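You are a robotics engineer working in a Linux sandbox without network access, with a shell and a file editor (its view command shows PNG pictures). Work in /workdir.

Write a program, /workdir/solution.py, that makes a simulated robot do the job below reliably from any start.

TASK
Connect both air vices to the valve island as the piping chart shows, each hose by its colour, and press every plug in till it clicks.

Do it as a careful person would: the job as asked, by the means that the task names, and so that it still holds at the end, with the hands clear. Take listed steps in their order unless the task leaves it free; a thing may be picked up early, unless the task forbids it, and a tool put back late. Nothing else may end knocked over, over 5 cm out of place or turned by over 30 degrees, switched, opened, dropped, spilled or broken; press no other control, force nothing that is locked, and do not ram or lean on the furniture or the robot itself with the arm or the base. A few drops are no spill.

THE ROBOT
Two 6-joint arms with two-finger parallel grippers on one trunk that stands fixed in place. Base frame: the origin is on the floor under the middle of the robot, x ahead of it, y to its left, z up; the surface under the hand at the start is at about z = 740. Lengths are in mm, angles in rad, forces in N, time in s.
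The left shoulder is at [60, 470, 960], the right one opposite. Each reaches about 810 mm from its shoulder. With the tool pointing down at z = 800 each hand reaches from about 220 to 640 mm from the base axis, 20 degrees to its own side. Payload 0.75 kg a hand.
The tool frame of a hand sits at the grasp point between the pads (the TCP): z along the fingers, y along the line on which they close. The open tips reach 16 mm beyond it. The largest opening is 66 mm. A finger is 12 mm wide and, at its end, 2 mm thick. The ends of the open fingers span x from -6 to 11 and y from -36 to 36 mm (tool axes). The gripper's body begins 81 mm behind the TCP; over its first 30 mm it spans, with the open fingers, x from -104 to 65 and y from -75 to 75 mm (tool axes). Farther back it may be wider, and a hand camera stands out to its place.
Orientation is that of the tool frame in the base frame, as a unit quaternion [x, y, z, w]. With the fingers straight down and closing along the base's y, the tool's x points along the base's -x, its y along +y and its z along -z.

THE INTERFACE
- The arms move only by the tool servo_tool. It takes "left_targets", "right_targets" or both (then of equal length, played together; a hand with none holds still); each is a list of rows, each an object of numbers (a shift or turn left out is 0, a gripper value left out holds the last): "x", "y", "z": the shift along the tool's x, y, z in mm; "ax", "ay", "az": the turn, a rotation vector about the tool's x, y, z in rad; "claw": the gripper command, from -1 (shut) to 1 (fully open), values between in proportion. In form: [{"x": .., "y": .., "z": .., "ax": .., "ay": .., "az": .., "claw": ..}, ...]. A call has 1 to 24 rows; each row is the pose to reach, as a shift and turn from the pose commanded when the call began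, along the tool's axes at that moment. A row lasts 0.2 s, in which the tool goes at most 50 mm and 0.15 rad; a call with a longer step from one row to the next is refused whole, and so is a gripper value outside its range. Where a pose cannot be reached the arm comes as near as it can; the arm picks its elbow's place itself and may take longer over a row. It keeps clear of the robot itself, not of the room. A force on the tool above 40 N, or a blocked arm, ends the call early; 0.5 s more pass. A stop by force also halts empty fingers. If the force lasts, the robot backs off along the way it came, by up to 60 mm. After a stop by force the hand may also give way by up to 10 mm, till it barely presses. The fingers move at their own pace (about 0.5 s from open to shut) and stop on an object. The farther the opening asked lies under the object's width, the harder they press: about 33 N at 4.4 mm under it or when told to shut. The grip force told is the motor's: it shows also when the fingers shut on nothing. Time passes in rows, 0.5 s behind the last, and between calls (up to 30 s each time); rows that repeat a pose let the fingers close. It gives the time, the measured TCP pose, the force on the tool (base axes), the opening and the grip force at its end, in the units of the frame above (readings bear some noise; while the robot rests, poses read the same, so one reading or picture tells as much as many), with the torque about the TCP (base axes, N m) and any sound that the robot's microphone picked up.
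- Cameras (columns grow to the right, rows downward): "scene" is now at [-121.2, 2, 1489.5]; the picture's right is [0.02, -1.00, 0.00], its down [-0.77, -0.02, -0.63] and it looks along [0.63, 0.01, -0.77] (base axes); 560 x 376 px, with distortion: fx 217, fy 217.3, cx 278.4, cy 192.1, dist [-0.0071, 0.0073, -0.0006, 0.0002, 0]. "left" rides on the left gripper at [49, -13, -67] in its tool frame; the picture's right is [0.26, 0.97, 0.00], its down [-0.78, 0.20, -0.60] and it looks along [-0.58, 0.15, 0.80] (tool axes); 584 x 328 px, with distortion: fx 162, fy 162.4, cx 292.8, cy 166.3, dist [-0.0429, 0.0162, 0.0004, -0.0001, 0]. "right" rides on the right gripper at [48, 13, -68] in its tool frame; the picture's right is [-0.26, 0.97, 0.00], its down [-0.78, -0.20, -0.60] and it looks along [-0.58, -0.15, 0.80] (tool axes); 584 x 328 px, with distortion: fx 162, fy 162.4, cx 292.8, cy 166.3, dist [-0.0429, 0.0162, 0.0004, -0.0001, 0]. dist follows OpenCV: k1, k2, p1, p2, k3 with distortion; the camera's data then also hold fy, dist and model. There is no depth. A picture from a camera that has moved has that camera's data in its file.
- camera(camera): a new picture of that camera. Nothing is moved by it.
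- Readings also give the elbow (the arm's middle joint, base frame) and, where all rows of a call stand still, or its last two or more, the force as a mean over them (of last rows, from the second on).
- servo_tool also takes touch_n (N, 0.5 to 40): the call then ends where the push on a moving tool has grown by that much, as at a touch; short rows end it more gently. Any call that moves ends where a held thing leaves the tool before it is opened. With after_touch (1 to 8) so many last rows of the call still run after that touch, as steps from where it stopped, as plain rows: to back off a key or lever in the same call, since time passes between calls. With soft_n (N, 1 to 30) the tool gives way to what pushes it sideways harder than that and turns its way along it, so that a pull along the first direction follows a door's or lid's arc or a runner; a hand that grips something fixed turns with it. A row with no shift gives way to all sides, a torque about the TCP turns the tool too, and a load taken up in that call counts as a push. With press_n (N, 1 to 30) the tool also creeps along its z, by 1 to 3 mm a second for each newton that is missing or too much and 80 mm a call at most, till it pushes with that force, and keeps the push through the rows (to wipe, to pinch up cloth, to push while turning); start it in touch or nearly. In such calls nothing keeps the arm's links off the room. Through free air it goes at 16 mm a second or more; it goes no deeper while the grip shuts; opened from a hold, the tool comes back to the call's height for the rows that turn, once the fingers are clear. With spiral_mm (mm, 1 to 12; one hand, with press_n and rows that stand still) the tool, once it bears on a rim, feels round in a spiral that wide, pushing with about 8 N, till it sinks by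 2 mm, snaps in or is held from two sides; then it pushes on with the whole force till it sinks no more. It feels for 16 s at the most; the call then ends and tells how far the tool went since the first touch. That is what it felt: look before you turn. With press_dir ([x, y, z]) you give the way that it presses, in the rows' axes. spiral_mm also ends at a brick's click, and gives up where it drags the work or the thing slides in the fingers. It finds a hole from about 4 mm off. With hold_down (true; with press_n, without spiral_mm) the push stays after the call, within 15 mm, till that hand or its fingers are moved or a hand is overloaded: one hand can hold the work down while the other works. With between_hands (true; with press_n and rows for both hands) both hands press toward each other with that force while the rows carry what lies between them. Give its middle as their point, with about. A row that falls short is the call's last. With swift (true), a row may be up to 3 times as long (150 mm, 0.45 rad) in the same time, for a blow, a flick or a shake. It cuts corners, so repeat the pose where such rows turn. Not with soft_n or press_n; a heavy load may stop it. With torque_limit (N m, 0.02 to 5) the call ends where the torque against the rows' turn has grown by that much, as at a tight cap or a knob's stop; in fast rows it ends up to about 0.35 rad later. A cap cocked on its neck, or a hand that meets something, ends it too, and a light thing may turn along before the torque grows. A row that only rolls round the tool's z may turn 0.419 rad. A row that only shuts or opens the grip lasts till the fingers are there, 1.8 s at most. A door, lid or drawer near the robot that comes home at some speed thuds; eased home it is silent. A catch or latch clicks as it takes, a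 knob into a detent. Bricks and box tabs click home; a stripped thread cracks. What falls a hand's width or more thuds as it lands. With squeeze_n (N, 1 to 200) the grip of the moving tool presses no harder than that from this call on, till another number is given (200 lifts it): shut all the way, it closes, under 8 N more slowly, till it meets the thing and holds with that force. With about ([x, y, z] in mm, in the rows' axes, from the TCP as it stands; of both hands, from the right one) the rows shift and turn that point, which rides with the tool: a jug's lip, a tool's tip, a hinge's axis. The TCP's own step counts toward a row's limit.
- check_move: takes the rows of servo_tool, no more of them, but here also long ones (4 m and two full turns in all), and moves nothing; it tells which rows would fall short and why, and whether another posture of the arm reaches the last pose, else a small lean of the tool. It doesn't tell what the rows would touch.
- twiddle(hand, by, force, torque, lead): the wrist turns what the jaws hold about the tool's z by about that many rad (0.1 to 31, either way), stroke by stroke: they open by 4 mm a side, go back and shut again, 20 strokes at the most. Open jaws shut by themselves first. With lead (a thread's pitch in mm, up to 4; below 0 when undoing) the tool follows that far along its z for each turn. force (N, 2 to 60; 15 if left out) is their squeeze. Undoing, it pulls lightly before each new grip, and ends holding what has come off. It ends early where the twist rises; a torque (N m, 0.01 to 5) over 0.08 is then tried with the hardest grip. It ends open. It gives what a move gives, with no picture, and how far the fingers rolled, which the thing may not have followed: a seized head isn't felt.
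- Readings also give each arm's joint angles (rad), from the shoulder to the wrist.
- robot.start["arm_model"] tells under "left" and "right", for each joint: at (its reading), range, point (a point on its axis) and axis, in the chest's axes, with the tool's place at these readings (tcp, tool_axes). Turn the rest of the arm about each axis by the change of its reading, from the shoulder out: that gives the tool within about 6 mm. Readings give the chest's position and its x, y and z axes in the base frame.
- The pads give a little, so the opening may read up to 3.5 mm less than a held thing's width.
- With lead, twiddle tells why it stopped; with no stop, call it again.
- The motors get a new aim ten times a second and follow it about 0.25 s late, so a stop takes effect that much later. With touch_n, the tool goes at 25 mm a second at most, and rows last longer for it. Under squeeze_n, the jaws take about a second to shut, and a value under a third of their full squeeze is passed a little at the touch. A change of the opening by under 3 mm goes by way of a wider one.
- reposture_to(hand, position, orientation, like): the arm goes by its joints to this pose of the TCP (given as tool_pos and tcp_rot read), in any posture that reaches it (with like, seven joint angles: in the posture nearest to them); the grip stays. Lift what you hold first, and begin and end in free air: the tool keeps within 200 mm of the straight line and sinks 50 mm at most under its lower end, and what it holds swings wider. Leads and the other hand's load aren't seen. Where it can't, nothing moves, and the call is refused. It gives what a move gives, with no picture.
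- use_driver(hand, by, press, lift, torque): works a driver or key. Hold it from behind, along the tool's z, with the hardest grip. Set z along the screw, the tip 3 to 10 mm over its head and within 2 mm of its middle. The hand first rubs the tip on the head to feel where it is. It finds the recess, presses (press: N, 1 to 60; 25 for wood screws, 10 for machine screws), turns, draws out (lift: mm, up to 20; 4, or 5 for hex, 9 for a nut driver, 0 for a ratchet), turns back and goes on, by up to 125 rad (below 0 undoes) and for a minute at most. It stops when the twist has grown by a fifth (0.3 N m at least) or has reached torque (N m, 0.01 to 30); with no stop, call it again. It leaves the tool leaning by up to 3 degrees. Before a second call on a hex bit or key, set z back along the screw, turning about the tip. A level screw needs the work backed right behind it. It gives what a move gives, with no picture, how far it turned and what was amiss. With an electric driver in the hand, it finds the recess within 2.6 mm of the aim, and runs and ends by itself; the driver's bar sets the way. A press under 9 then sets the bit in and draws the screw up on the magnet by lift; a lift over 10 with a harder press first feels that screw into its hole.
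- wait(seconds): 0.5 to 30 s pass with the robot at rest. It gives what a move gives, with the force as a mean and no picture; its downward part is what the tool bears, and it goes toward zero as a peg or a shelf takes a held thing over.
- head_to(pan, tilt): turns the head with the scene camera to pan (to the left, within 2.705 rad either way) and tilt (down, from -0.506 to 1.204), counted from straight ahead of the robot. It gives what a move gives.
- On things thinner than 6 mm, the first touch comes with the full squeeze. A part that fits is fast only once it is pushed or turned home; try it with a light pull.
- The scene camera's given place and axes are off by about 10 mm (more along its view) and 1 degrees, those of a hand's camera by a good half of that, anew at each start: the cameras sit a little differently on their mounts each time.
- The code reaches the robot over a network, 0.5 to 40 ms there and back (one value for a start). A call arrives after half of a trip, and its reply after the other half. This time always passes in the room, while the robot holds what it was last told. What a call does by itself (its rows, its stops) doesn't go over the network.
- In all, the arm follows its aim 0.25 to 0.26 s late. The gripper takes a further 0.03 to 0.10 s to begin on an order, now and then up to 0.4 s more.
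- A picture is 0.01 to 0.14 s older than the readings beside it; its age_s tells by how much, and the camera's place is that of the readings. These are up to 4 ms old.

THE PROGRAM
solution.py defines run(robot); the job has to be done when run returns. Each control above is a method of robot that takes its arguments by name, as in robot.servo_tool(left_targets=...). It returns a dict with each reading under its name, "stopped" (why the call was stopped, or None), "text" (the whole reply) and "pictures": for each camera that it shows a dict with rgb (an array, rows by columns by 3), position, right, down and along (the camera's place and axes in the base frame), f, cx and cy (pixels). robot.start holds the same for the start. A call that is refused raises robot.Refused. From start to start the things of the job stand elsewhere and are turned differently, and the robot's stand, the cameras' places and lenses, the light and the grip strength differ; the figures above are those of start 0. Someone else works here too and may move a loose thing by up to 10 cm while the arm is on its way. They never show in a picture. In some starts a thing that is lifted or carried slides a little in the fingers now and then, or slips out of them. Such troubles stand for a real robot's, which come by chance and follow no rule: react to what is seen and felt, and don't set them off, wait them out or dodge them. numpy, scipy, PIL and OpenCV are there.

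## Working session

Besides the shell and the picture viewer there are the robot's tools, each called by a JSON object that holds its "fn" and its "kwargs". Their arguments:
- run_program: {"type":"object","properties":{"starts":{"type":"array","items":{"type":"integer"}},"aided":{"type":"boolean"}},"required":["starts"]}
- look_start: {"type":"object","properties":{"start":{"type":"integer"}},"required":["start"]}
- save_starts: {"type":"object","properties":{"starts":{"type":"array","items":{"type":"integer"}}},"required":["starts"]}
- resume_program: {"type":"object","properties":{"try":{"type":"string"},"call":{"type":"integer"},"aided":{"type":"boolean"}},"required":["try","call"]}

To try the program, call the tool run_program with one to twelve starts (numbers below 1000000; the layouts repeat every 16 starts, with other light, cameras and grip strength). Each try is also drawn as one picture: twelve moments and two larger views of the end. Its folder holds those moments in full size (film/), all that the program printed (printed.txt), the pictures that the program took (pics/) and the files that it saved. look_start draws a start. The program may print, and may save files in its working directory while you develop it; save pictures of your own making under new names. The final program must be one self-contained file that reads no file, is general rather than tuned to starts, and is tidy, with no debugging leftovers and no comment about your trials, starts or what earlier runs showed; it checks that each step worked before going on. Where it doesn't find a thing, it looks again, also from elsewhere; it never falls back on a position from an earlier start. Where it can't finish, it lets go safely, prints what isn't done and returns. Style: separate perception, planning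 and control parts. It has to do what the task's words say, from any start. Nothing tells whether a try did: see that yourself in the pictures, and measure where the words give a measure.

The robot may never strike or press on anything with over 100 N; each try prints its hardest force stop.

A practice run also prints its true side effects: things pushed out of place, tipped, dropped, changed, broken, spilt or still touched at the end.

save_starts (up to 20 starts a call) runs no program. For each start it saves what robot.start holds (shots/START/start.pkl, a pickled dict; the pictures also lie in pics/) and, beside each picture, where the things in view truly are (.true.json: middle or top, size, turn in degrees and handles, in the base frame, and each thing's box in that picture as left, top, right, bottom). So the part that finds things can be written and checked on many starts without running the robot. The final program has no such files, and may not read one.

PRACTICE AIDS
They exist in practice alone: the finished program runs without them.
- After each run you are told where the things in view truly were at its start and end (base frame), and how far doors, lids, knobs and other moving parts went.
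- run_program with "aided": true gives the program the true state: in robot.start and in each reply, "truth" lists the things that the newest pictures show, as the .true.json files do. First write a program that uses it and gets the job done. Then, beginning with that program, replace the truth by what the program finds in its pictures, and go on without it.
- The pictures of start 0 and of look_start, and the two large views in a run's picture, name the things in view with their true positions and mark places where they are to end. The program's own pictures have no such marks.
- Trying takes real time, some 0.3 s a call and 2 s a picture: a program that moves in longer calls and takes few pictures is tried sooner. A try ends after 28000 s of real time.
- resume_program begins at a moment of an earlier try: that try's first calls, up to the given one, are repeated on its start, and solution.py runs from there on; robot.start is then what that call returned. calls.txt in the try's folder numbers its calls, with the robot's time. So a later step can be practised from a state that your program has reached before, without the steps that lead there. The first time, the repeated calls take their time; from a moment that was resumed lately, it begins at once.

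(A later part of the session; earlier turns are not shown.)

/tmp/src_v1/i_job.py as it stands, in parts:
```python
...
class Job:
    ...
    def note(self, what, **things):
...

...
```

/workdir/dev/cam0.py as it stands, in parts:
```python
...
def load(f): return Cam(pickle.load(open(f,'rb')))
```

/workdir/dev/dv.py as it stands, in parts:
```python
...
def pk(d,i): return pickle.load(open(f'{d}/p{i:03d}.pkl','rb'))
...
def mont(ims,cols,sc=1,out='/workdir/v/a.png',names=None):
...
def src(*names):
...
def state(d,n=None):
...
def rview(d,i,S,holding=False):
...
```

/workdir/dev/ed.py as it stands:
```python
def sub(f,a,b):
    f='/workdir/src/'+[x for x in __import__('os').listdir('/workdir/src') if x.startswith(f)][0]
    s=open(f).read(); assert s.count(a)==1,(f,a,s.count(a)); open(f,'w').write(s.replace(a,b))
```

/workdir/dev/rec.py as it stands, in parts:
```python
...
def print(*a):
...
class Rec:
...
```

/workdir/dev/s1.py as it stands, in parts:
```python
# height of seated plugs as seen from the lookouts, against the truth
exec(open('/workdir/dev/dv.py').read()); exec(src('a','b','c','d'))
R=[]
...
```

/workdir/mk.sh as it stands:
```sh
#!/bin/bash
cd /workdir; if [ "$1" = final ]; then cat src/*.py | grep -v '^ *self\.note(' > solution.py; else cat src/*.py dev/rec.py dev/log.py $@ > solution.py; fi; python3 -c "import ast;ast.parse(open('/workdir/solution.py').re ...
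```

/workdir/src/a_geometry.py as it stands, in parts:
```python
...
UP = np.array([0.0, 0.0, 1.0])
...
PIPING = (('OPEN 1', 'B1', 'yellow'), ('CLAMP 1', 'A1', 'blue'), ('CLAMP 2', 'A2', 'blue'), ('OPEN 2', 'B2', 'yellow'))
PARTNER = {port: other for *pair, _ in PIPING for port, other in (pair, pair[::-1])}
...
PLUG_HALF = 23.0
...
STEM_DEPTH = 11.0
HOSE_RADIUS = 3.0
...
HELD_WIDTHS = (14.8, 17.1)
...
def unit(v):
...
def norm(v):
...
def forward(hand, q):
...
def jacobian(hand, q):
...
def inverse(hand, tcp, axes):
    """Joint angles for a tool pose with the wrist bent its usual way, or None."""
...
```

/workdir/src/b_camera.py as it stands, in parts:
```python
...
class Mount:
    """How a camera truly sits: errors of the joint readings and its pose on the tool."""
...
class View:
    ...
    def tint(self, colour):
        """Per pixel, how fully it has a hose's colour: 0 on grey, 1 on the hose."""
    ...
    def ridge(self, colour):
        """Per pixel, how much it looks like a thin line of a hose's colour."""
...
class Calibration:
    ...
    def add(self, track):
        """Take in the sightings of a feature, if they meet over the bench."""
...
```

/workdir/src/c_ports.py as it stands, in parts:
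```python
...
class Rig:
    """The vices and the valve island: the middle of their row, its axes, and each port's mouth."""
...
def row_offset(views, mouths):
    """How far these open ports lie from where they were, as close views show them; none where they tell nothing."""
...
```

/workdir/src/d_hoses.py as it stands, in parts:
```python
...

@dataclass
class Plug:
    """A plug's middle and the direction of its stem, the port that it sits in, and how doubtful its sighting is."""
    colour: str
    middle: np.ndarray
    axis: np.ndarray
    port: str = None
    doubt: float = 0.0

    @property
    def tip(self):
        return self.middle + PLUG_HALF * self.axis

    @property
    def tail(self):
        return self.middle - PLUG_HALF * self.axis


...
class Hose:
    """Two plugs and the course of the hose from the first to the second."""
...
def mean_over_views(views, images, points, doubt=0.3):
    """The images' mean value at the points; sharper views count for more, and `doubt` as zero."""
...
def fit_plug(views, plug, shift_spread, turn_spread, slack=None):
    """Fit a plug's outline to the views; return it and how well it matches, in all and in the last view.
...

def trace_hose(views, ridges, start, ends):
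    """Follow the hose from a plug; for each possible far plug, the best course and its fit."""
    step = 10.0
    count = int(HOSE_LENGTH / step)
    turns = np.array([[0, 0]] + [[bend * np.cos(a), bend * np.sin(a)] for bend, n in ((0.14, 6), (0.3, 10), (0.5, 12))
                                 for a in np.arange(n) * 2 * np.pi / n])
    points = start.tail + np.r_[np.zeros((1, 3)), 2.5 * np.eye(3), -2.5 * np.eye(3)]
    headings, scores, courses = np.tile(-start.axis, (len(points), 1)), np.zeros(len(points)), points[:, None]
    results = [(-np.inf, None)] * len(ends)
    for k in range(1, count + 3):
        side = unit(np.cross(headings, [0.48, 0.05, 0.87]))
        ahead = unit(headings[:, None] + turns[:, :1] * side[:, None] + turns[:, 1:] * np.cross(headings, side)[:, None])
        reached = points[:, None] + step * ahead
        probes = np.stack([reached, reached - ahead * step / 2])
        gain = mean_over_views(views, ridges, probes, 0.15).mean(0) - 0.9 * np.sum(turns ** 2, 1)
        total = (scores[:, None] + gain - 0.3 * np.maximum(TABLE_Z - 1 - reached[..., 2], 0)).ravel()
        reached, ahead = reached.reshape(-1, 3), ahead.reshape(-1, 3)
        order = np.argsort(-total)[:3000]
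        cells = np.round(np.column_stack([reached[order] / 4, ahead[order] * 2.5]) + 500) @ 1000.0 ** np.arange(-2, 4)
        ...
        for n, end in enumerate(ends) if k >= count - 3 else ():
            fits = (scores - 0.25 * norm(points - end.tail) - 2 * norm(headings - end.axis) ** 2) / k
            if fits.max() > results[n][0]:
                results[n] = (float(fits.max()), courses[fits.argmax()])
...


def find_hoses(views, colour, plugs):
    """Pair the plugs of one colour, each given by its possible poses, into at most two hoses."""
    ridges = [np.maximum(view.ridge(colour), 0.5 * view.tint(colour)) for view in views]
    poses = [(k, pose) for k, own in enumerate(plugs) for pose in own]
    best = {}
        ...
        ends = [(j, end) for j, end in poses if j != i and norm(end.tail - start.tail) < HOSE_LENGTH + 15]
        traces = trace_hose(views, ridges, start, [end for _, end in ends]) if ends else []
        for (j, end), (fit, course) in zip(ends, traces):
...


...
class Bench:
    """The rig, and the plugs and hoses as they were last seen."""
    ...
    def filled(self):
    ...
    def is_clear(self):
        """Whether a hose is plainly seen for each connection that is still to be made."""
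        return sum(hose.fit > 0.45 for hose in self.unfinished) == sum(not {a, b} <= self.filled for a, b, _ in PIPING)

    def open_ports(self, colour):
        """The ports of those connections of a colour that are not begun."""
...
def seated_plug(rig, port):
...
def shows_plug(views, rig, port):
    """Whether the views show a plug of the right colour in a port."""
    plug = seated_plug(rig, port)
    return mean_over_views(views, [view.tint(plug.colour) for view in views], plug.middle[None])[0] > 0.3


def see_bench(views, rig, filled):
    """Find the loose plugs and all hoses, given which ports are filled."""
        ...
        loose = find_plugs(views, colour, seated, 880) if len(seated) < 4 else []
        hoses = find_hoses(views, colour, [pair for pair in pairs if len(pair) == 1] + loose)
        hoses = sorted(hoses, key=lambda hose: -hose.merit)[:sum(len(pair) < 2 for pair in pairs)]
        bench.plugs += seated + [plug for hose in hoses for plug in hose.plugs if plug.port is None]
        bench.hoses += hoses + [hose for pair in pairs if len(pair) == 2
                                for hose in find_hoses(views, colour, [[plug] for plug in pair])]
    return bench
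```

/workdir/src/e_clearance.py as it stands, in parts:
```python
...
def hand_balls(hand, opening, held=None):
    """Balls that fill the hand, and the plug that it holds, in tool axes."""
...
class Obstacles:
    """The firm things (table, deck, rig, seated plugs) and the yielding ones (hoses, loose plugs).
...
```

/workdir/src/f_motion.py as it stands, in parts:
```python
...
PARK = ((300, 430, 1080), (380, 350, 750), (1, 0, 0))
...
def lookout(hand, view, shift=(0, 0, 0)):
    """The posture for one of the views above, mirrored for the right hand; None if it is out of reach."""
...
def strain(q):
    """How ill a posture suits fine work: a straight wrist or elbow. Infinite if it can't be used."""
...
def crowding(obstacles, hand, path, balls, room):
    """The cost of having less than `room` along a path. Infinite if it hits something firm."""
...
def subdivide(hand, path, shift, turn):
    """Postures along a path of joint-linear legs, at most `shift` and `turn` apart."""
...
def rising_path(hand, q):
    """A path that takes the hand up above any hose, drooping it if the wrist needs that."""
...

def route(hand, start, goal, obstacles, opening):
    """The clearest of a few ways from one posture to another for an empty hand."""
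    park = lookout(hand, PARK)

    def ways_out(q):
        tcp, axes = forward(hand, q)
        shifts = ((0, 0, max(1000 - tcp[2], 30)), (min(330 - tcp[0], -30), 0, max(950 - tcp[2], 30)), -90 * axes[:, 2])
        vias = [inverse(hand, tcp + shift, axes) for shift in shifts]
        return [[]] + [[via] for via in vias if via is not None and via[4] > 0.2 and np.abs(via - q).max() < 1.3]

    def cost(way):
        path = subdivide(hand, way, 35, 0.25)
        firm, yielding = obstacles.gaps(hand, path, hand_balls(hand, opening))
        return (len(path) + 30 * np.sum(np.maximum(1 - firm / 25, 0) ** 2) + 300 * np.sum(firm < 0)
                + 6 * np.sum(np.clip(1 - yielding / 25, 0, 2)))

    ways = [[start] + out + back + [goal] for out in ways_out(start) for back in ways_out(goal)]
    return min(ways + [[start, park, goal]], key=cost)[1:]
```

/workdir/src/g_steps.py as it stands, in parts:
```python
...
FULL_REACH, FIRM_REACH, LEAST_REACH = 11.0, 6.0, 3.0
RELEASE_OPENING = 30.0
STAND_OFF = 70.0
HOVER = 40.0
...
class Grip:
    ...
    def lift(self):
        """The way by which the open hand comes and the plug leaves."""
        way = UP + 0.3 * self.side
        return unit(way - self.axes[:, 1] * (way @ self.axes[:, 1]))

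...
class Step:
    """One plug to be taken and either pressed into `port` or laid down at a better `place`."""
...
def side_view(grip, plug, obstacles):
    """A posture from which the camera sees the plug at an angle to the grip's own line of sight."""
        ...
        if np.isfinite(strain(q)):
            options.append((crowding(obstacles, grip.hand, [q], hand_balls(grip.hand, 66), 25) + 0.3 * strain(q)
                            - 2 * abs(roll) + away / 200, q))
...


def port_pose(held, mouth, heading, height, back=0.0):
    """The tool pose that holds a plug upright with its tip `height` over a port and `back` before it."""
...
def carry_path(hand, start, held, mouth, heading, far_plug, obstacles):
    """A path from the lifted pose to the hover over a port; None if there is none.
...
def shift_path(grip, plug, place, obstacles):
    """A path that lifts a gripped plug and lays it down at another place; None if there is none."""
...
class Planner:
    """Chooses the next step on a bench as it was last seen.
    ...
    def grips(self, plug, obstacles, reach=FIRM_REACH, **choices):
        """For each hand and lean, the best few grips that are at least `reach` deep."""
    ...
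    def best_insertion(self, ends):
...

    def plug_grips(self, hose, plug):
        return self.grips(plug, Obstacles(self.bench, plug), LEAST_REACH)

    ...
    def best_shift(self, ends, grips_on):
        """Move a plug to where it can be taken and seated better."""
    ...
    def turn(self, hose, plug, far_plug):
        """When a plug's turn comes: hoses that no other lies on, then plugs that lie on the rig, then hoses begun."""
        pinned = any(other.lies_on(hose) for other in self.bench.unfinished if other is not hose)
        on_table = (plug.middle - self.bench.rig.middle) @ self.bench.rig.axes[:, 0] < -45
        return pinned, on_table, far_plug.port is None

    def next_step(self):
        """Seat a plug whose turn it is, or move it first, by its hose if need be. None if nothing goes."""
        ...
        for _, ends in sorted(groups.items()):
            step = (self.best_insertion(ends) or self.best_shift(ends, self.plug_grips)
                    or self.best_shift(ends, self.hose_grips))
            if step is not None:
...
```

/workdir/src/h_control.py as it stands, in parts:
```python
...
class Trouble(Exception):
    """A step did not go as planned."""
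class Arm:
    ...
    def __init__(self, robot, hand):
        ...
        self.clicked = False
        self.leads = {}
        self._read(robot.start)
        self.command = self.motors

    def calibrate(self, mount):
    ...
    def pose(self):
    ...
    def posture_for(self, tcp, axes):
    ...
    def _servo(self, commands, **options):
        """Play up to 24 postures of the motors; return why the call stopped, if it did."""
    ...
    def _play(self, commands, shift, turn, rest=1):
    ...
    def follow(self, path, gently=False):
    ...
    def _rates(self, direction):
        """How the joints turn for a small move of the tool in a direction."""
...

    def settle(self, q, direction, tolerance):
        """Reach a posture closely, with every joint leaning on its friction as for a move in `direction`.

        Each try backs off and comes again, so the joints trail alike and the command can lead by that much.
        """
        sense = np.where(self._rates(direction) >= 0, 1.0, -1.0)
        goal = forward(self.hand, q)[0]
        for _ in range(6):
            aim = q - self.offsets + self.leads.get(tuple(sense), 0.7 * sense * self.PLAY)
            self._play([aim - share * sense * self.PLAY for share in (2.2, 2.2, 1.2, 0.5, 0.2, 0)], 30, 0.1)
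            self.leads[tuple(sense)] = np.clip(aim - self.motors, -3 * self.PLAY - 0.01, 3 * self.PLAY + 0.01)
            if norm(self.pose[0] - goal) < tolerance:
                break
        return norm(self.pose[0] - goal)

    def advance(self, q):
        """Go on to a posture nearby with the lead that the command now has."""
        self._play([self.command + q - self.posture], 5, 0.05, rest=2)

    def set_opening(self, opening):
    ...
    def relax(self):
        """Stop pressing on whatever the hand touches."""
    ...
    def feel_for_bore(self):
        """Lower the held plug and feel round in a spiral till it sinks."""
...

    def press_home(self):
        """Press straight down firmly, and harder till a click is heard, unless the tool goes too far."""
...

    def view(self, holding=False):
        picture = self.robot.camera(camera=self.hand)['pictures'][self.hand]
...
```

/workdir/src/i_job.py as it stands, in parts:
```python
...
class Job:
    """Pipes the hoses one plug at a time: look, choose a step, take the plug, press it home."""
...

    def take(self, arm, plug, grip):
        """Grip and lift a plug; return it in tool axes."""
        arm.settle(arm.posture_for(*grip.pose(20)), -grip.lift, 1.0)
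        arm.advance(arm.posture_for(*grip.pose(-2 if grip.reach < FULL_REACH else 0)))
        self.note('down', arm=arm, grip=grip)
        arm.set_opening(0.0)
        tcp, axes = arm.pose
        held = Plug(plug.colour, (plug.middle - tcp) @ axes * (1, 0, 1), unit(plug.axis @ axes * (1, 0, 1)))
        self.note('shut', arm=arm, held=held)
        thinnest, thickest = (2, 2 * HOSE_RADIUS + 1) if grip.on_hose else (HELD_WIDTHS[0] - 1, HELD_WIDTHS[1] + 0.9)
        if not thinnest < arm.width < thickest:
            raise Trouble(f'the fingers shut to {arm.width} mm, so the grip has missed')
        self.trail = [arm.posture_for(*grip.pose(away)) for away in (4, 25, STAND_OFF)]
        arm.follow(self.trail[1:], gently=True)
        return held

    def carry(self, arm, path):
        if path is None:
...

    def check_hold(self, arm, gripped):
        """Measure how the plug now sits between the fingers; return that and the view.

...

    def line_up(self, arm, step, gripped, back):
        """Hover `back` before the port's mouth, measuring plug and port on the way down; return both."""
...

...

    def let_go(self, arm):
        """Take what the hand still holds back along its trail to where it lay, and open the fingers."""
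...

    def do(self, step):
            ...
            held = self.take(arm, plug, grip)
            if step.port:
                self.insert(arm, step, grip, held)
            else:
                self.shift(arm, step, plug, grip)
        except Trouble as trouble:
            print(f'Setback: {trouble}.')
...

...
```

```bash
cd /workdir && mkdir -p bak && cp -r src bak/src_019 && cat > /tmp/e.py <<'E'
exec(open('dev/ed.py').read())
sub('h','''        self.leads = {}
''','''        self.sag = np.zeros(6)
''')
s=open('src/h_control.py').read()
a=s.index('    def settle('); b=s.index('    def advance(')
s=s[:a]+'''    def settle(self, q, direction, tolerance):
        """Reach a posture closely, with every joint leaning on its friction as for a move in `direction`.

        Each try backs off and comes again, so the joints trail alike and the command can lead by that much.
        Return whether the miss across that direction has come within the tolerance.
        """
        trailing = np.where(self._rates(direction) > -2e-4, self.PLAY, -self.PLAY)
        goal = forward(self.hand, q)[0]
        for attempt in range(12):
            aim = q - self.offsets + self.sag + 0.7 * trailing
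            self._play([aim - share * trailing for share in (2.2, 2.2, 1.2, 0.5, 0.2, 0)], 30, 0.1)
            self.sag = np.clip(self.sag + (q - self.posture) / min(attempt + 1, 3), -0.05, 0.05)
            miss = self.pose[0] - goal
            if norm(np.cross(miss, direction)) < tolerance and norm(miss) < tolerance + 1.5:
                return True
        return False

'''+s[b:]
a=s.index('    def press_home('); b=s.index('    def view(')
s=s[:a]+'''    def _compliance(self):
        """How far the joints' commands must lead for each newton of push along the base's axes."""
        slope = jacobian(self.hand, self.posture)[:3]
        return self.GIVE * slope / 1000 + np.array([self._rates(axis) for axis in np.eye(3)]) / 6

    def press_home(self):
        """Press straight down firmly, then harder and with a wiggle, till a click is heard or the tool goes too far."""
        start, place, compliance = self.command, self.pose[0], self._compliance()
        turns = np.linspace(0, 1, 22)
        wiggle = np.column_stack([turns * np.cos(4 * np.pi * turns), turns * np.sin(4 * np.pi * turns), 0 * turns])
        for force, sway in ((8, 0), (14, 0), (18, 0), (18, 8), (24, 0), (22, 12)):
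            pushes = np.vstack([sway * wiggle if sway else np.zeros(3), np.zeros((2, 3))]) - force * UP
            stopped = self._servo(start + pushes @ compliance)
            if stopped or norm(self.pose[0] - place) > STEM_DEPTH or (self.clicked and force >= 14):
                break

    def draw_out(self):
        """Pull the held plug lightly upward; return whether it has come away from the port."""
        start, (place, axes), compliance = self.command, self.pose, self._compliance()
        for force in (6, 12, 18, 24):
            if self.clicked or self._servo([start + force * UP @ compliance] * 3):
                break
            if self.pose[0][2] > place[2] + 7:
                self.follow([self.posture_for(place + HOVER * UP, axes)], gently=True)
                return True
        return False

'''+s[b:]
open('src/h_control.py','w').write(s)

s=open('src/i_job.py').read()
a=s.index('    def take('); b=s.index('    def carry(')
s=s[:a]+'''    def take(self, arm, plug, grip):
        """Shut the fingers on a plug; return it in tool axes."""
        arm.settle(arm.posture_for(*grip.pose(20)), -grip.lift, 0.9)
        arm.advance(arm.posture_for(*grip.pose(-2 if grip.reach < FULL_REACH else 0)))
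        self.note('down', arm=arm, grip=grip)
        arm.set_opening(0.0)
        tcp, axes = arm.pose
        held = Plug(plug.colour, (plug.middle - tcp) @ axes * (1, 0, 1), unit(plug.axis @ axes * (1, 0, 1)))
        self.note('shut', arm=arm, held=held)
        thinnest, thickest = (2, 2 * HOSE_RADIUS + 1) if grip.on_hose else (HELD_WIDTHS[0] - 1, HELD_WIDTHS[1] + 0.9)
        if not thinnest < arm.width < thickest:
            raise Trouble(f'the fingers shut to {arm.width} mm, so the grip has missed')
        return held

'''+s[b:]
a=s.index('    def carry('); b=s.index('    def check_hold(')
s=s[:a]+'''    def carry(self, arm, grip, path):
        """Lift what is gripped and take it along a path, keeping the trail by which it could go back."""
        if path is None:
            raise Trouble('there is no way on with this grip')
        self.trail = [arm.posture_for(*grip.pose(away)) for away in (4, 25, STAND_OFF)] + path
        arm.follow(self.trail[1:3], gently=True)
        arm.follow(path, gently=True)

'''+s[b:]
a=s.index('    def line_up('); b=s.index('    def let_go(')
s=s[:a]+'''    def line_up(self, arm, step, gripped):
        """Hover just over the port's mouth, measuring plug and port on the way down; return both.

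        The hand aims a little short, since it drifts forward as it then sinks.
        """
        ports, held, views = self.bench.rig.ports, gripped, []
        for height in (30, 15):
            arm.settle(arm.posture_for(*port_pose(held, ports[step.port], step.heading, height)), -UP, 3.0)
            held, view = self.check_hold(arm, gripped)
            views.append(view)
        mouth = ports[step.port] + row_offset(views, [ports[port] for port in ports if port not in self.filled])
        self.note('mouth', port=step.port, mouth=mouth)
        if not arm.settle(arm.posture_for(*port_pose(held, mouth, step.heading, 6, back=1.0)), -UP, 0.8):
            raise Trouble('the hand does not come to rest over the port')
        self.note('over', arm=arm, held=held, mouth=mouth)
        return held, mouth

    def insert(self, arm, step, grip, gripped):
        """Carry the held plug to its port, feel for the bore, and press it in.

        A plug that has missed the bore is askew in the fingers, so it goes back to be gripped afresh.
        """
        obstacles = Obstacles(self.bench, step.plug, step.port, step.hose)
        self.carry(arm, grip, carry_path(arm.hand, grip.pose(STAND_OFF), gripped, self.bench.rig.ports[step.port],
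                                         step.heading, step.far_plug, obstacles))
        held, mouth = self.line_up(arm, step, gripped)
        arm.feel_for_bore()
        self.note('felt', arm=arm, held=held, mouth=mouth)
        tcp, axes = arm.pose
        tip = tcp + axes @ held.tip - mouth
        if arm.clicked or (norm(tip[:2]) < 8 and 3 < -tip[2] < STEM_DEPTH + 4):
            arm.press_home()
            self.note('pressed', arm=arm, held=held, mouth=mouth)
        arm.relax()
        if arm.draw_out():
            raise Trouble('the plug has not gone into the port')
        self.leave(arm, step)

    def push_home(self, arm, step):
        """Press down a gripped plug that already stands in its port."""
        arm.clicked = False
        arm.press_home()
        self.leave(arm, step)

    def leave(self, arm, step):
        """Let go of a plug in its port and back away; the next look tells whether it is fully home."""
        print(f'A {step.plug.colour} plug ' + ('has clicked into ' if arm.clicked else 'stands in ') + f'{step.port}.')
        self.filled.add(step.port)
        self.trail = []
        arm.relax()
        arm.set_opening(RELEASE_OPENING)
        tcp, axes = arm.pose
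        ahead = unit(axes[:, 2] * (1, 1, 0))
        way_out = (-25 * axes[:, 2], 36 * UP - 50 * ahead, 51 * UP - 90 * ahead)
        arm.follow([arm.posture_for(tcp + shift, axes) for shift in way_out], gently=True)

    def shift(self, arm, step, plug, grip):
        """Lift the gripped plug and lay it down at its new place."""
        path = shift_path(grip, plug, step.place, Obstacles(self.bench, step.plug, carried=step.hose))
        self.carry(arm, grip, path)
        self.trail = []
        arm.set_opening(grip.opening)
        arm.follow(path[:-5:-1])

'''+s[b:]
open('src/i_job.py','w').write(s)
sub('i','''            if step.port:
                self.insert(arm, step, grip, held)
            else:
                self.shift(arm, step, plug, grip)
''','''            if step.port is None:
                self.shift(arm, step, plug, grip)
            elif step.port == port_under(step.plug, self.bench.rig):
                self.push_home(arm, step)
            else:
                self.insert(arm, step, grip, held)
''')
sub('d','''    """Whether the views show a plug of the right colour in a port."""
    plug = seated_plug(rig, port)
    return mean_over_views(views, [view.tint(plug.colour) for view in views], plug.middle[None])[0] > 0.3
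''','''    """Whether the views show a plug of the right colour fully home in a port."""
    plug = seated_plug(rig, port)
    if mean_over_views(views, [view.tint(plug.colour) for view in views], plug.middle[None])[0] < 0.3:
        return False
    return fit_plug(views, plug, np.diag([1.0, 1.0, 4.0]), np.zeros((3, 3)))[0].middle[2] < plug.middle[2] + 1.6


def port_under(plug, rig):
    """The port in whose mouth a plug stands, or None."""
    near = (port for port, mouth in rig.ports.items() if norm((plug.tip - mouth)[:2]) < 8 and plug.tip[2] < mouth[2] + 2)
    return next(near, None) if plug.axis[2] < -0.9 else None
''')
sub('g','''        """The way by which the open hand comes and the plug leaves."""
        way = UP + 0.3 * self.side
''','''        """The way by which the open hand comes and the plug leaves; from an upright plug the hose rises, so not there."""
        way = UP + 0.3 * self.side if self.axes[2] @ self.held.axis > -0.95 else 0.6 * UP + self.side
''')
sub('g','''    def plug_grips(self, hose, plug):''','''    def best_push(self, ends):
        """Press down a plug that stands in a port where it belongs."""
        steps = []
        for hose, plug, far_plug in ends:
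            port = port_under(plug, self.bench.rig)
            if port in ([PARTNER[far_plug.port]] if far_plug.port else self.bench.open_ports(plug.colour)):
                steps += [Step(hose, plug, grip, grip.cost + grip.side[0], port)
                          for grip in self.grips(plug, Obstacles(self.bench, plug)) if grip.side[0] < -0.4]
        return min(steps, key=lambda step: step.cost, default=None)

    def plug_grips(self, hose, plug):''')
sub('g','''            step = (self.best_insertion(ends) or self.best_shift(ends, self.plug_grips)
''','''            step = (self.best_push(ends) or self.best_insertion(ends) or self.best_shift(ends, self.plug_grips)
''')
E
python3 /tmp/e.py; cat > dev/r2.py <<'E'


def resumed(robot,d,n):
    job=Job(robot); S=pickle.load(open(f'/workdir/runs/{d}/state{n:03d}.pk','rb'))
    job.head=Mount(*S['mounts']['scene']); job.filled=set(S['filled'])
    for h,a in job.arms.items():
        a.calibrate(Mount(*S['mounts'][h]))
    job.bench=Bench(Rig(*S['rig']),[],[]); return job
E
cat > dev/r3.py <<'E'
def run(robot):
    robot=Rec(robot); job=resumed(robot,'019_start43',NN)
    a=job.arms['right']; a.opening=0; sv=a._servo
    def servo(c,**o):
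        r=sv(c,**o); builtins.print(len(c),a.pose[0],robot.last['right_ft_force'],a.clicked,a.width,r and r[:50]); return r
    a._servo=servo
    a.press_home(); a.relax(); a.clicked=False
    builtins.print('draw',a.draw_out())
    a.view(); builtins.print([t['centre'] for t in robot.truth if 'plug' in t['name']])
E
ls runs/019_start43/state*; sed -n 716,720p runs/019_start43/calls.txt
```

```text
runs/019_start43/state034.pk
runs/019_start43/state059.pk
runs/019_start43/state072.pk
runs/019_start43/state085.pk
runs/019_start43/state110.pk
runs/019_start43/state123.pk
runs/019_start43/state136.pk
runs/019_start43/state161.pk
runs/019_start43/state174.pk
runs/019_start43/state187.pk
runs/019_start43/state208.pk
runs/019_start43/state221.pk
runs/019_start43/state234.pk
716 1344.5 s servo_tool
717 1346.4 s servo_tool
718 1355.8 s servo_tool
719 1356.9 s servo_tool
720 1358.0 s servo_tool
```

```bash
cd /workdir && sed -i 's/NN/187/' dev/r3.py && ./mk.sh dev/r2.py dev/r3.py
```

```text
1985 solution.py
```

{"fn": "resume_program", "kwargs": {"try": "019_start43", "call": 718, "aided": true}}

```text
start 43: the program ran to its end; ended at 1372 s after 11 calls; force stops 0; side effects: hose blue b is still touched; picture: runs/021_start43/film.png
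truly, at the start (base frame, mm): blue air hose middle [262.0, 28.0, 744.0]; blue hose plug middle [281.0, 240.0, 748.0], turned -154.0 degrees; blue hose plug middle [242.0, -184.0, 748.0], turned -132.0 degrees; yellow air hose middle [323.0, -186.0, 744.0]; yellow hose plug middle [331.0, 27.0, 748.0], turned -151.0 degrees; yellow hose plug middle [315.0, -399.0, 748.0], turned -150.0 degrees; blue air hose middle [390.0, -32.0, 744.0]; blue hose plug middle [390.0, 181.0, 748.0], turned -148.0 degrees; blue hose plug middle [388.0, -245.0, 748.0], turned -127.0 degrees; yellow air hose middle [419.0, -155.0, 744.0]; yellow hose plug middle [409.0, 57.0, 748.0], turned -146.0 degrees; yellow hose plug middle [428.0, -368.0, 748.0], turned -146.0 degrees; piping chart middle [729.0, -131.0, 873.0], turned -94.0 degrees
truly, at the end (base frame, mm): blue air hose middle [449.0, -181.0, 877.0]; blue hose plug middle [386.0, -37.0, 756.0], turned 72.0 degrees; blue hose plug middle [508.0, -295.0, 837.0], turned 148.0 degrees; yellow air hose middle [512.0, -266.0, 929.0]; yellow hose plug middle [509.0, -168.0, 814.0], turned 28.0 degrees; yellow hose plug middle [510.0, -375.0, 835.0], turned -137.0 degrees; blue air hose middle [511.0, 53.0, 936.0]; blue hose plug middle [510.0, 115.0, 835.0], turned 176.0 degrees; blue hose plug middle [510.0, -12.0, 813.0], turned -86.0 degrees; yellow air hose middle [507.0, 59.0, 919.0]; yellow hose plug middle [510.0, 195.0, 835.0], turned -34.0 degrees; yellow hose plug middle [509.0, -64.0, 814.0], turned 176.0 degrees; piping chart middle [729.0, -131.0, 873.0], turned -94.0 degrees
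3 [ 491.14 -304.4   841.29] [4.0, 1.5, 6.1] False 14.8 None
3 [ 491.31 -304.47  840.27] [7.7, 3.2, 12.1] False 14.8 None
3 [ 491.2  -304.43  839.76] [11.5, 2.1, 18.8] False 14.8 None
24 [ 491.31 -304.53  837.98] [12.3, 1.3, 17.4] False 14.8 None
3 [ 491.05 -304.33  837.08] [13.4, 4.0, 22.2] True 14.8 None
6 [ 491.54 -304.94  837.46] [-4.8, 1.6, 0.6] True 14.8 None
3 [ 491.51 -304.99  837.62] [-4.3, -0.8, -7.2] False 14.8 None
3 [ 491.42 -305.02  838.01] [-7.0, -1.1, -13.2] False 14.8 None
3 [ 491.56 -305.21  838.5 ] [-6.4, -2.8, -20.8] False 14.8 None
3 [ 491.71 -305.14  839.5 ] [-8.8, -3.1, -27.1] False 14.8 None
draw False
[[386.0, -37.0, 756.0], [508.0, -295.0, 837.0], [509.0, -168.0, 814.0], [510.0, -375.0, 835.0], [510.0, 115.0, 835.0], [510.0, -12.0, 813.0], [510.0, 195.0, 835.0], [509.0, -64.0, 814.0]]
```

```bash
cd /workdir && ls /tmp/cache | wc -l; cat > dev/x12.py <<'E'
# gaps along the routes of cached steps
exec(open('/workdir/dev/dv.py').read()); exec(src('a','b','c','d','e','f','g'))
R=[]; t0=time.time()
def gaps(h,way,O,balls):
    F,Y=O.gaps(h,subdivide(h,way,12,0.06),balls); return round(F.min()),round(Y.min()),round(Y[-1]),len(F)
for f in sorted(glob.glob('/tmp/cache/*.pk')):
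    b,s=pickle.load(open(f,'rb'))
    if s is None or s.port is None: continue
    h=s.grip.hand; A=Obstacles(b); O=Obstacles(b,s.plug); q0=lookout(h,PARK); g=side_view(s.grip,s.plug,A); so=inverse(h,*s.grip.pose(STAND_OFF))
    r1=gaps(h,[q0]+route(h,q0,g,A,66),A,hand_balls(h,66)); r2=gaps(h,[g]+route(h,g,so,O,s.grip.opening),O,hand_balls(h,s.grip.opening))
    C=Obstacles(b,s.plug,s.port,s.hose); m=b.rig.ports[s.port]
    r3=gaps(h,carry_path(h,s.grip.pose(STAND_OFF),s.grip.held,m,s.heading,s.far_plug,C),C,hand_balls(h,17,s.grip.held))
    e=inverse(h,*port_pose(s.grip.held,m,s.heading,HOVER,90)); up=rising_path(h,e)
    r4=gaps(h,[e]+up+route(h,up[-1],q0,A,30),C,hand_balls(h,30))
    R.append((r1,r2,r3,r4))
    if min(r[1] for r in R[-1])<12 or min(r[0] for r in R[-1])<3: print(f[11:-3],h,s.port,*R[-1])
R=np.array(R); print(len(R),(R[:,:,1]<12).sum(0),(R[:,:,1]<3).sum(0),R[:,:,3].mean(0),(time.time()-t0)/len(R))
E
OMP_NUM_THREADS=1 python3 dev/x12.py
```

```text
224
018_start21_086 left OPEN 1 (40, -26, 37, 41) (47, 43, 93, 10) (59, 66, 66, 68) (76, 147, 247, 36)
019_start32_130 left B1 (40, 43, 51, 37) (52, 39, 43, 26) (36, -10, -2, 38) (88, 61, 237, 69)
019_start34_086 right OPEN 2 (27, 7, 10, 31) (33, 20, 90, 10) (59, 64, 64, 69) (75, 149, 305, 39)
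019_start35_120 left CLAMP 1 (27, 1, 21, 34) (38, 26, 127, 15) (57, 20, 20, 73) (89, 78, 224, 58)
019_start44_083 left CLAMP 1 (28, 10, 10, 45) (36, 21, 72, 10) (61, 23, 23, 70) (97, 89, 222, 54)
019_start45_182 left A1 (16, -6, 96, 114) (25, 35, 79, 119) (36, 27, 27, 34) (86, 78, 224, 76)
019_start45_199 left A1 (60, 62, 62, 76) (71, 61, 61, 3) (36, 3, 3, 38) (88, 38, 229, 76)
219 [5 0 2 0] [3 0 1 0] [46.28 18.76 52.56 60.24] 0.31461160368026664
```

```bash
cd /workdir && cat > /tmp/e.py <<'E'
s=open('src/f_motion.py').read()
a=s.index('def route(')
s=s[:a]+'''def route(hand, start, goal, obstacles, opening):
    """The clearest of a few ways from one posture to another for an empty hand."""

    def vias(near, tcp, axes, shifts):
        postures = [inverse(hand, tcp + shift, axes) for shift in shifts]
        return [[]] + [[q] for q in postures if q is not None and q[4] > 0.2 and np.abs(q - near).max() < 1.3]

    def ways_out(q):
        tcp, axes = forward(hand, q)
        return vias(q, tcp, axes, ((0, 0, max(1000 - tcp[2], 30)), (min(330 - tcp[0], -30), 0, max(950 - tcp[2], 30)),
                                   -90 * axes[:, 2]))

    def detours(first, second):
        halfway = (first + second) / 2
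        return vias(halfway, *forward(hand, halfway), ((0, 0, 100), (-70, 0, 40), (-150, 0, 20)))

    def cost(way):
        path = subdivide(hand, way, 25, 0.2)
        firm, yielding = obstacles.gaps(hand, path, hand_balls(hand, opening))
        return (len(path) + 30 * np.sum(np.maximum(1 - firm / 25, 0) ** 2) + 300 * np.sum(firm < 0)
                + 6 * np.sum(np.clip(1 - yielding / 35, 0, 2)) + 60 * np.sum(yielding < 10))

    ends = [([start] + out, back + [goal]) for out in ways_out(start) for back in ways_out(goal)]
    ways = [head + detour + tail for head, tail in ends for detour in detours(head[-1], tail[0])]
    return min(ways + [[start, lookout(hand, PARK), goal]], key=cost)[1:]
'''
open('src/f_motion.py','w').write(s)
E
python3 /tmp/e.py; OMP_NUM_THREADS=1 python3 dev/x12.py
```

```text
017_start15_120 left A1 (40, 4, 4, 45) (47, 15, 101, 10) (36, 64, 64, 66) (90, 111, 248, 51)
019_start32_130 left B1 (40, 51, 51, 35) (52, 39, 43, 26) (36, -10, -2, 38) (88, 61, 237, 55)
019_start34_086 right OPEN 2 (27, 9, 10, 36) (33, 20, 90, 10) (59, 64, 64, 69) (75, 149, 305, 39)
019_start44_083 left CLAMP 1 (28, 10, 10, 45) (36, 21, 72, 10) (61, 23, 23, 70) (97, 89, 222, 49)
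019_start45_199 left A1 (60, 62, 62, 52) (71, 61, 61, 3) (36, 3, 3, 38) (88, 38, 229, 60)
229 [3 0 2 0] [0 0 1 0] [41.82 18.45 52.5  50.86] 1.1955173713151024
```

```bash
cd /workdir && python3 - <<'E'
exec(open('dev/ed.py').read())
sub('g','''            options.append((crowding(obstacles, grip.hand, [q], hand_balls(grip.hand, 66), 25) + 0.3 * strain(q)''','''            options.append((2 * crowding(obstacles, grip.hand, [q], hand_balls(grip.hand, 66), 25) + 0.3 * strain(q)''')
E
grep "\] look" runs/019_start38/log.txt | tail -6 | cut -c1-250; cat > /tmp/a.py <<'E'
exec(open('/workdir/dev/dv.py').read())
d='/workdir/runs/019_start38'
print([(t['name'][:6],t['centre'],t['tilt']) for t in pk(d,145)['truth'] if 'plug' in t['name']])
mont([pk(d,i)['rgb'] for i in (145,150,153,158,159,160)],2,1.3)
E
python3 /tmp/a.py
```

```text
[331 p98 t575] look views 9 seated [0.82, 0.74, 0.72, 0.87, 0.87] b0.70 [292 381 748]90 [318 -42 748]90 | b0.50 A1 CLAMP 1 | y0.57 [432 152 756]51 OPEN 1 | y0.62 B2 OPEN 2
[382 p111 t667] look views 9 seated [0.82, 0.88, 0.88, 0.82, 0.87, 0.87] b0.70 [293 381 748]90 [318 -42 748]90 | y0.57 B1 OPEN 1 | y0.65 B2 OPEN 2
[495 p136 t876] look views 17 seated [0.88, 0.93, 0.94, 0.85, 0.9, 0.88] b0.81 [565 -93 841]8 [296  48 754]52 | b0.60 A1 CLAMP 1 | y0.64 B1 OPEN 1 | y0.70 OPEN 2 B2
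[601 p161 t1079] look views 17 seated [0.88, 0.93, 0.93, 0.87, 0.9, 0.84] b0.60 A1 CLAMP 1 | y0.65 OPEN 1 B1 | y0.72 OPEN 2 B2
[646 p178 t1141] look views 17 seated [0.88, 0.94, 0.93, 0.87, 0.91, 0.88] b0.62 CLAMP 1 A1 | y0.66 OPEN 1 B1 | y0.72 B2 OPEN 2
[691 p195 t1204] look views 17 seated [0.88, 0.93, 0.93, 0.88, 0.9, 0.87] b0.62 CLAMP 1 A1 | y0.65 B1 OPEN 1 | y0.71 B2 OPEN 2
[('blue h', [491.0, -164.0, 753.0], 62), ('blue h', [625.0, -544.0, 730.0], 63), ('yellow', [560.0, 395.0, 835.0], 1), ('yellow', [560.0, 136.0, 813.0], 1), ('blue h', [560.0, 315.0, 835.0], 1), ('blue h', [560.0, 188.0, 813.0], 0), ('yellow', [561.0, 32.0, 813.0], 2), ('yellow', [560.0, -175.0, 835.0], 1)]
```

View /workdir/v/a.png

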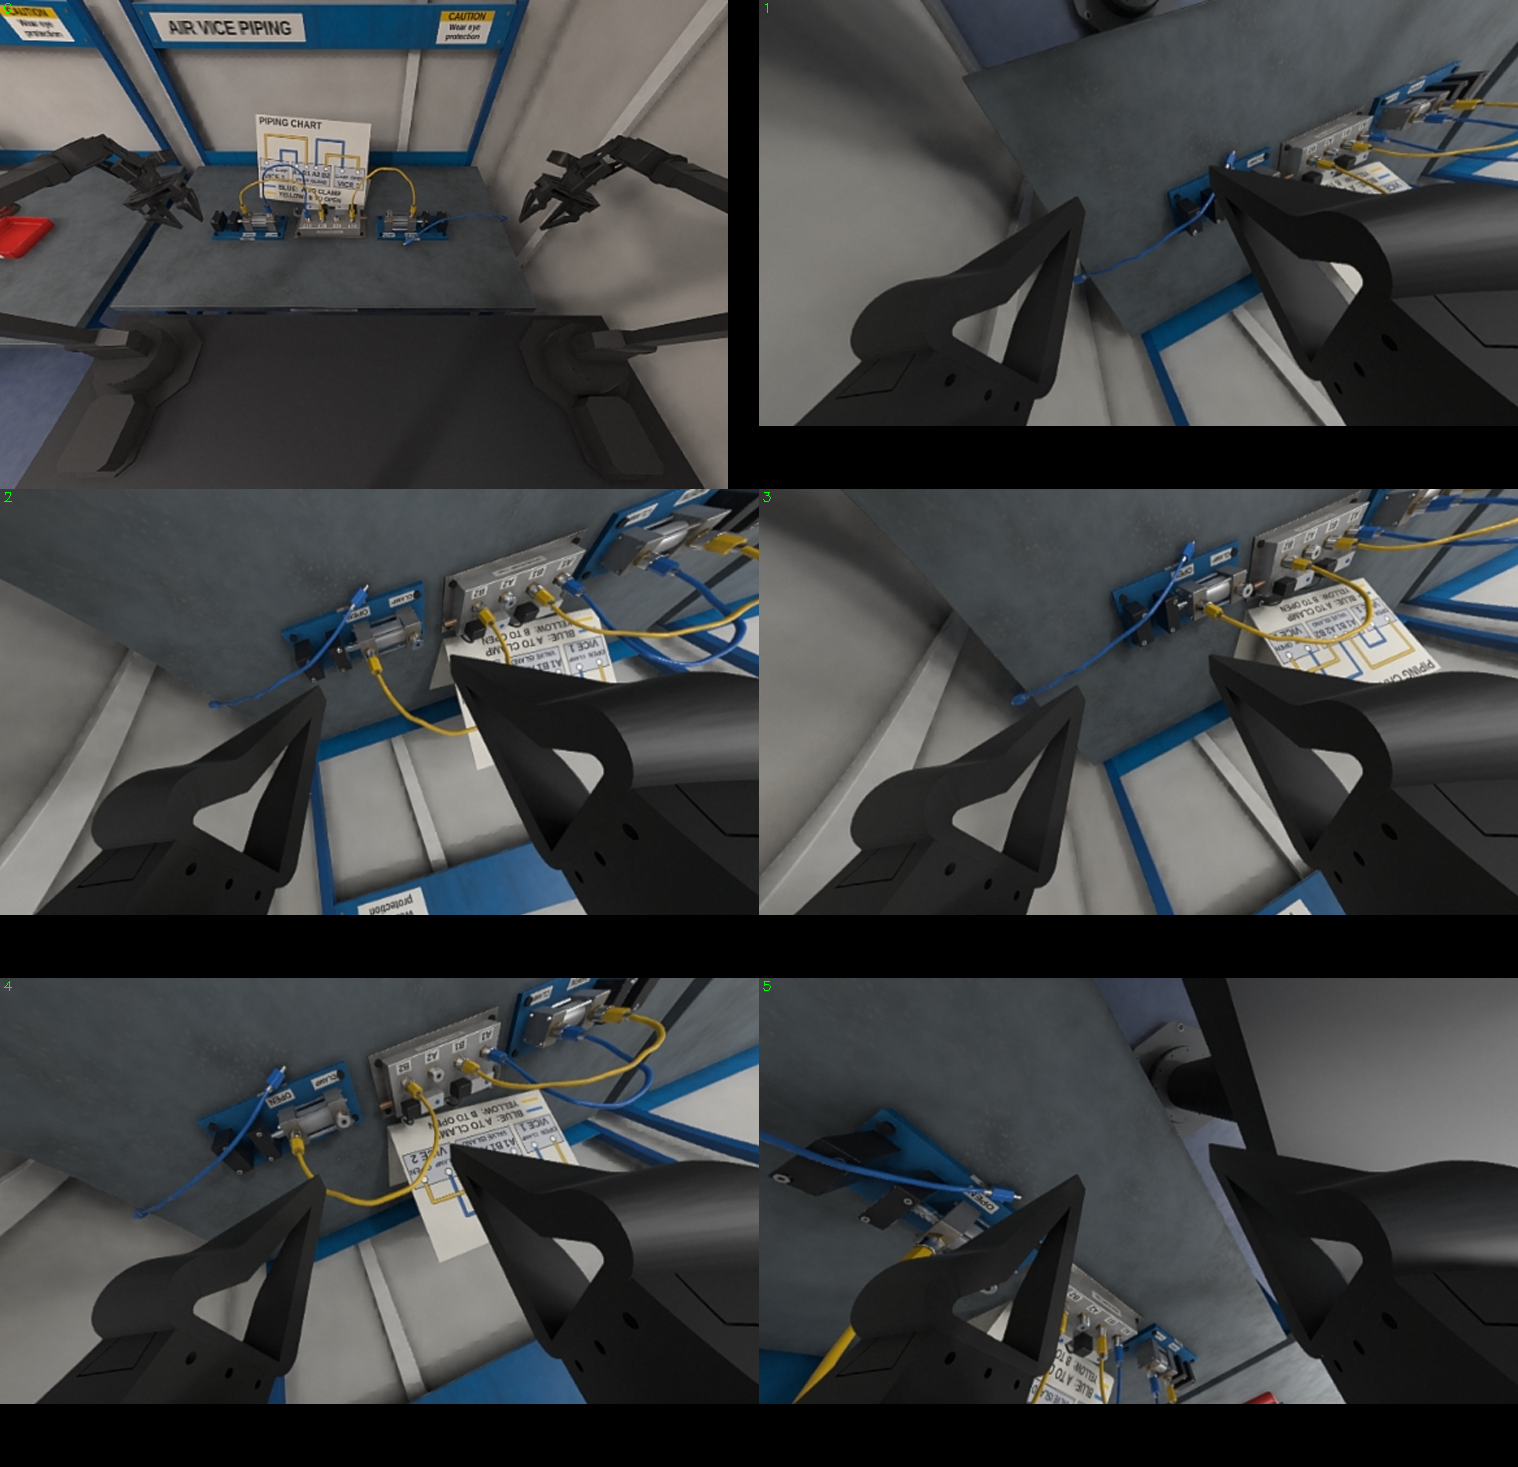

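```bash
cd /workdir && cat > /tmp/e.py <<'E'
exec(open('dev/ed.py').read())
sub('d','''def trace_hose(views, ridges, start, ends):
    """Follow the hose from a plug; for each possible far plug, the best course and its fit."""
    step = 10.0
''','''def trace_hose(views, start, ends):
    """Follow the hose from a plug; for each possible far plug (None for one out of sight), the best course and its fit."""
    ridges = [np.maximum(view.ridge(start.colour), 0.5 * view.tint(start.colour)) for view in views]
    step = 10.0
''')
sub('d','''            fits = (scores - 0.25 * norm(points - end.tail) - 2 * norm(headings - end.axis) ** 2) / k
''','''            misses = 0 if end is None else 0.25 * norm(points - end.tail) + 2 * norm(headings - end.axis) ** 2
            fits = (scores - misses) / k
''')
sub('d','''def find_hoses(views, colour, plugs):
    """Pair the plugs of one colour, each given by its possible poses, into at most two hoses."""
    ridges = [np.maximum(view.ridge(colour), 0.5 * view.tint(colour)) for view in views]
''','''def find_hoses(views, plugs):
    """Pair the plugs of one colour, each given by its possible poses, into at most two hoses."""
''')
sub('d','trace_hose(views, ridges, start, [end','trace_hose(views, start, [end')
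sub('d','''@dataclass
class Bench:''','''def half_seen_hoses(views, plugs, hoses):
    """The hoses from those plugs that end none of the given ones; each far plug is only presumed."""
    ends = {id(plug) for hose in hoses for plug in hose.plugs}
    unpaired = [poses for poses in plugs if not any(id(pose) in ends for pose in poses)]
    seated = [poses for poses in unpaired if poses[0].port]
    found = []
    for poses in seated or unpaired:
        fit, course, start = max((trace_hose(views, pose, [None])[0] + (pose,) for pose in poses), key=lambda trace: trace[0])
        axis = unit(course[-1] - course[-3])
        if fit > 0.3:
            found.append(Hose((start, Plug(start.colour, course[-1] + PLUG_HALF * axis, axis, doubt=1.0)), course, fit))
    return found


@dataclass
class Bench:''')
sub('d','''        hoses = find_hoses(views, colour, [pair for pair in pairs if len(pair) == 1] + loose)
        hoses = sorted(hoses, key=lambda hose: -hose.merit)[:sum(len(pair) < 2 for pair in pairs)]
''','''        ends, wanted = [pair for pair in pairs if len(pair) == 1] + loose, sum(len(pair) < 2 for pair in pairs)
        hoses = find_hoses(views, ends)
        hoses += half_seen_hoses(views, ends, hoses) if len(hoses) < wanted else []
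        hoses = sorted(hoses, key=lambda hose: -hose.merit)[:wanted]
''')
sub('d','''        bench.hoses += hoses + [hose for pair in pairs if len(pair) == 2
                                for hose in find_hoses(views, colour, [[plug] for plug in pair])]
''','''        bench.hoses += hoses + [hose for pair in pairs if len(pair) == 2 for hose in find_hoses(views, [pair[:1], pair[1:]])]
''')
sub('d','''        return sum(hose.fit > 0.45 for hose in self.unfinished) == sum(not {a, b} <= self.filled for a, b, _ in PIPING)
''','''        plain = [hose for hose in self.unfinished if hose.fit > 0.45 and all(plug.seen for plug in hose.plugs)]
        return len(plain) == sum(not {a, b} <= self.filled for a, b, _ in PIPING)
''')
sub('d','''    @property
    def tip(self):''','''    @property
    def seen(self):
        return self.doubt < 1

    @property
    def tip(self):''')
sub('g','''            step = (self.best_push(ends) or self.best_insertion(ends) or self.best_shift(ends, self.plug_grips)
''','''            seen = [end for end in ends if end[1].seen]
            step = (self.best_push(seen) or self.best_insertion(seen) or self.best_shift(seen, self.plug_grips)
''')
sub('g','''        """When a plug's turn comes: hoses that no other lies on, then plugs that lie on the rig, then hoses begun."""''','''        """When a plug's turn comes: plugs in sight, hoses that no other lies on, plugs on the rig, hoses begun."""''')
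sub('g','''        return pinned, on_table, far_plug.port is None''','''        return not plug.seen, pinned, on_table, far_plug.port is None''')
E
python3 /tmp/e.py; cat > dev/x4.py <<'E'
exec(open('/workdir/dev/dv.py').read()); exec(src('a','b','c','d','e','f','g'))
d='/workdir/runs/'+sys.argv[1]
for n in map(int,sys.argv[2:]):
    t0=time.time(); S=state(d,n); vs=[rview(d,j,S) for j in range(n-S['nv'],n)]; filled={p for p in S['filled'] if shows_plug(vs,S['rig'],p)}; b=see_bench(vs,S['rig'],filled); t1=time.time()
    P=Planner(b,[]); print(n,b.is_clear(),S['filled']-filled)
    for h in b.hoses:
        print('   ',h.plugs[0].colour,round(h.fit,2),[(p.port or (p.middle.round(),p.axis,round(p.doubt,2),port_under(p,b.rig))) for p,o in (h.plugs,h.plugs[::-1])])
    s=P.next_step(); print('  =>',s and (s.plug.middle.round(),s.port or s.place.middle.round(),round(s.cost,1),s.grip.hand,s.grip.on_hose,s.grip.tcp.round(),s.grip.side,s.grip.lift,round(np.degrees(s.grip.lean))),round(t1-t0,1),round(time.time()-t1,1))
E
OMP_NUM_THREADS=1 python3 dev/x4.py 019_start38 137 162 179; OMP_NUM_THREADS=1 python3 dev/x4.py 019_start45 199 212
```

```text
137 True set()
    blue 0.81 [(array([565., -93., 841.]), array([ 0.12, -0.06, -0.99]), 0.0, 'CLAMP 2'), (array([296.,  48., 754.]), array([-0.72,  0.32, -0.61]), np.float64(0.0), None)]
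    blue 0.6 ['A1', 'CLAMP 1']
    yellow 0.64 ['B1', 'OPEN 1']
    yellow 0.7 ['OPEN 2', 'B2']
  => (array([565., -93., 841.]), 'CLAMP 2', np.float64(-0.2), 'right', False, array([559., -94., 847.]), array([-0.96, -0.25, -0.1 ]), array([-0.88, -0.18,  0.45]), 25) 15.6 0.1
162 False set()
    blue 0.7 [(array([ 498., -164.,  756.]), array([-0.39,  0.84, -0.39]), np.float64(0.02), None), (array([ 627., -521.,  746.]), array([ 0.23, -0.9 , -0.37]), 1.0, None)]
    blue 0.6 ['A1', 'CLAMP 1']
    yellow 0.65 ['OPEN 1', 'B1']
    yellow 0.72 ['OPEN 2', 'B2']
  => (array([ 498., -164.,  756.]), array([ 429., -196.,  752.]), np.float64(24.3), 'right', False, array([ 497., -172.,  761.]), array([-0.87, -0.19,  0.45]), array([-0.6 , -0.55,  0.58]), 35) 23.1 0.4
179 False set()
    blue 0.7 [(array([ 498., -164.,  755.]), array([-0.38,  0.84, -0.39]), np.float64(0.02), None), (array([ 624., -519.,  744.]), array([ 0.16, -0.9 , -0.42]), 1.0, None)]
    blue 0.62 ['CLAMP 1', 'A1']
    yellow 0.66 ['OPEN 1', 'B1']
    yellow 0.72 ['B2', 'OPEN 2']
  => (array([ 498., -164.,  755.]), array([353., -67., 752.]), np.float64(8.3), 'right', False, array([ 496., -172.,  761.]), array([-0.87, -0.19,  0.45]), array([-0.6 , -0.55,  0.58]), 35) 25.1 0.6
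199 True {'OPEN 1'}
    blue 0.65 ['CLAMP 1', (array([399., -77., 753.]), array([-0.44, -0.7 , -0.56]), np.float64(0.01), None)]
    blue 0.79 ['A2', 'CLAMP 2']
    yellow 0.61 ['B1', (array([518., 290., 838.]), array([ 0.02,  0.16, -0.99]), np.float64(0.03), 'OPEN 1')]
    yellow 0.76 ['B2', 'OPEN 2']
  => (array([518., 290., 838.]), 'OPEN 1', np.float64(-0.6), 'left', False, array([513., 288., 846.]), array([-0.98, -0.17, -0.05]), array([-0.85, -0.23,  0.47]), 35) 18.0 0.2
212 True {'OPEN 1'}
    blue 0.49 ['A1', 'CLAMP 1']
    blue 0.7 ['CLAMP 2', 'A2']
    yellow 0.63 [(array([518., 289., 838.]), array([-0.01,  0.17, -0.99]), np.float64(0.02), 'OPEN 1'), 'B1']
    yellow 0.67 ['B2', 'OPEN 2']
  => (array([518., 289., 838.]), 'OPEN 1', np.float64(-0.7), 'left', False, array([513., 287., 847.]), array([-0.99, -0.14, -0.01]), array([-0.84, -0.2 ,  0.5 ]), 35) 6.5 0.2
```

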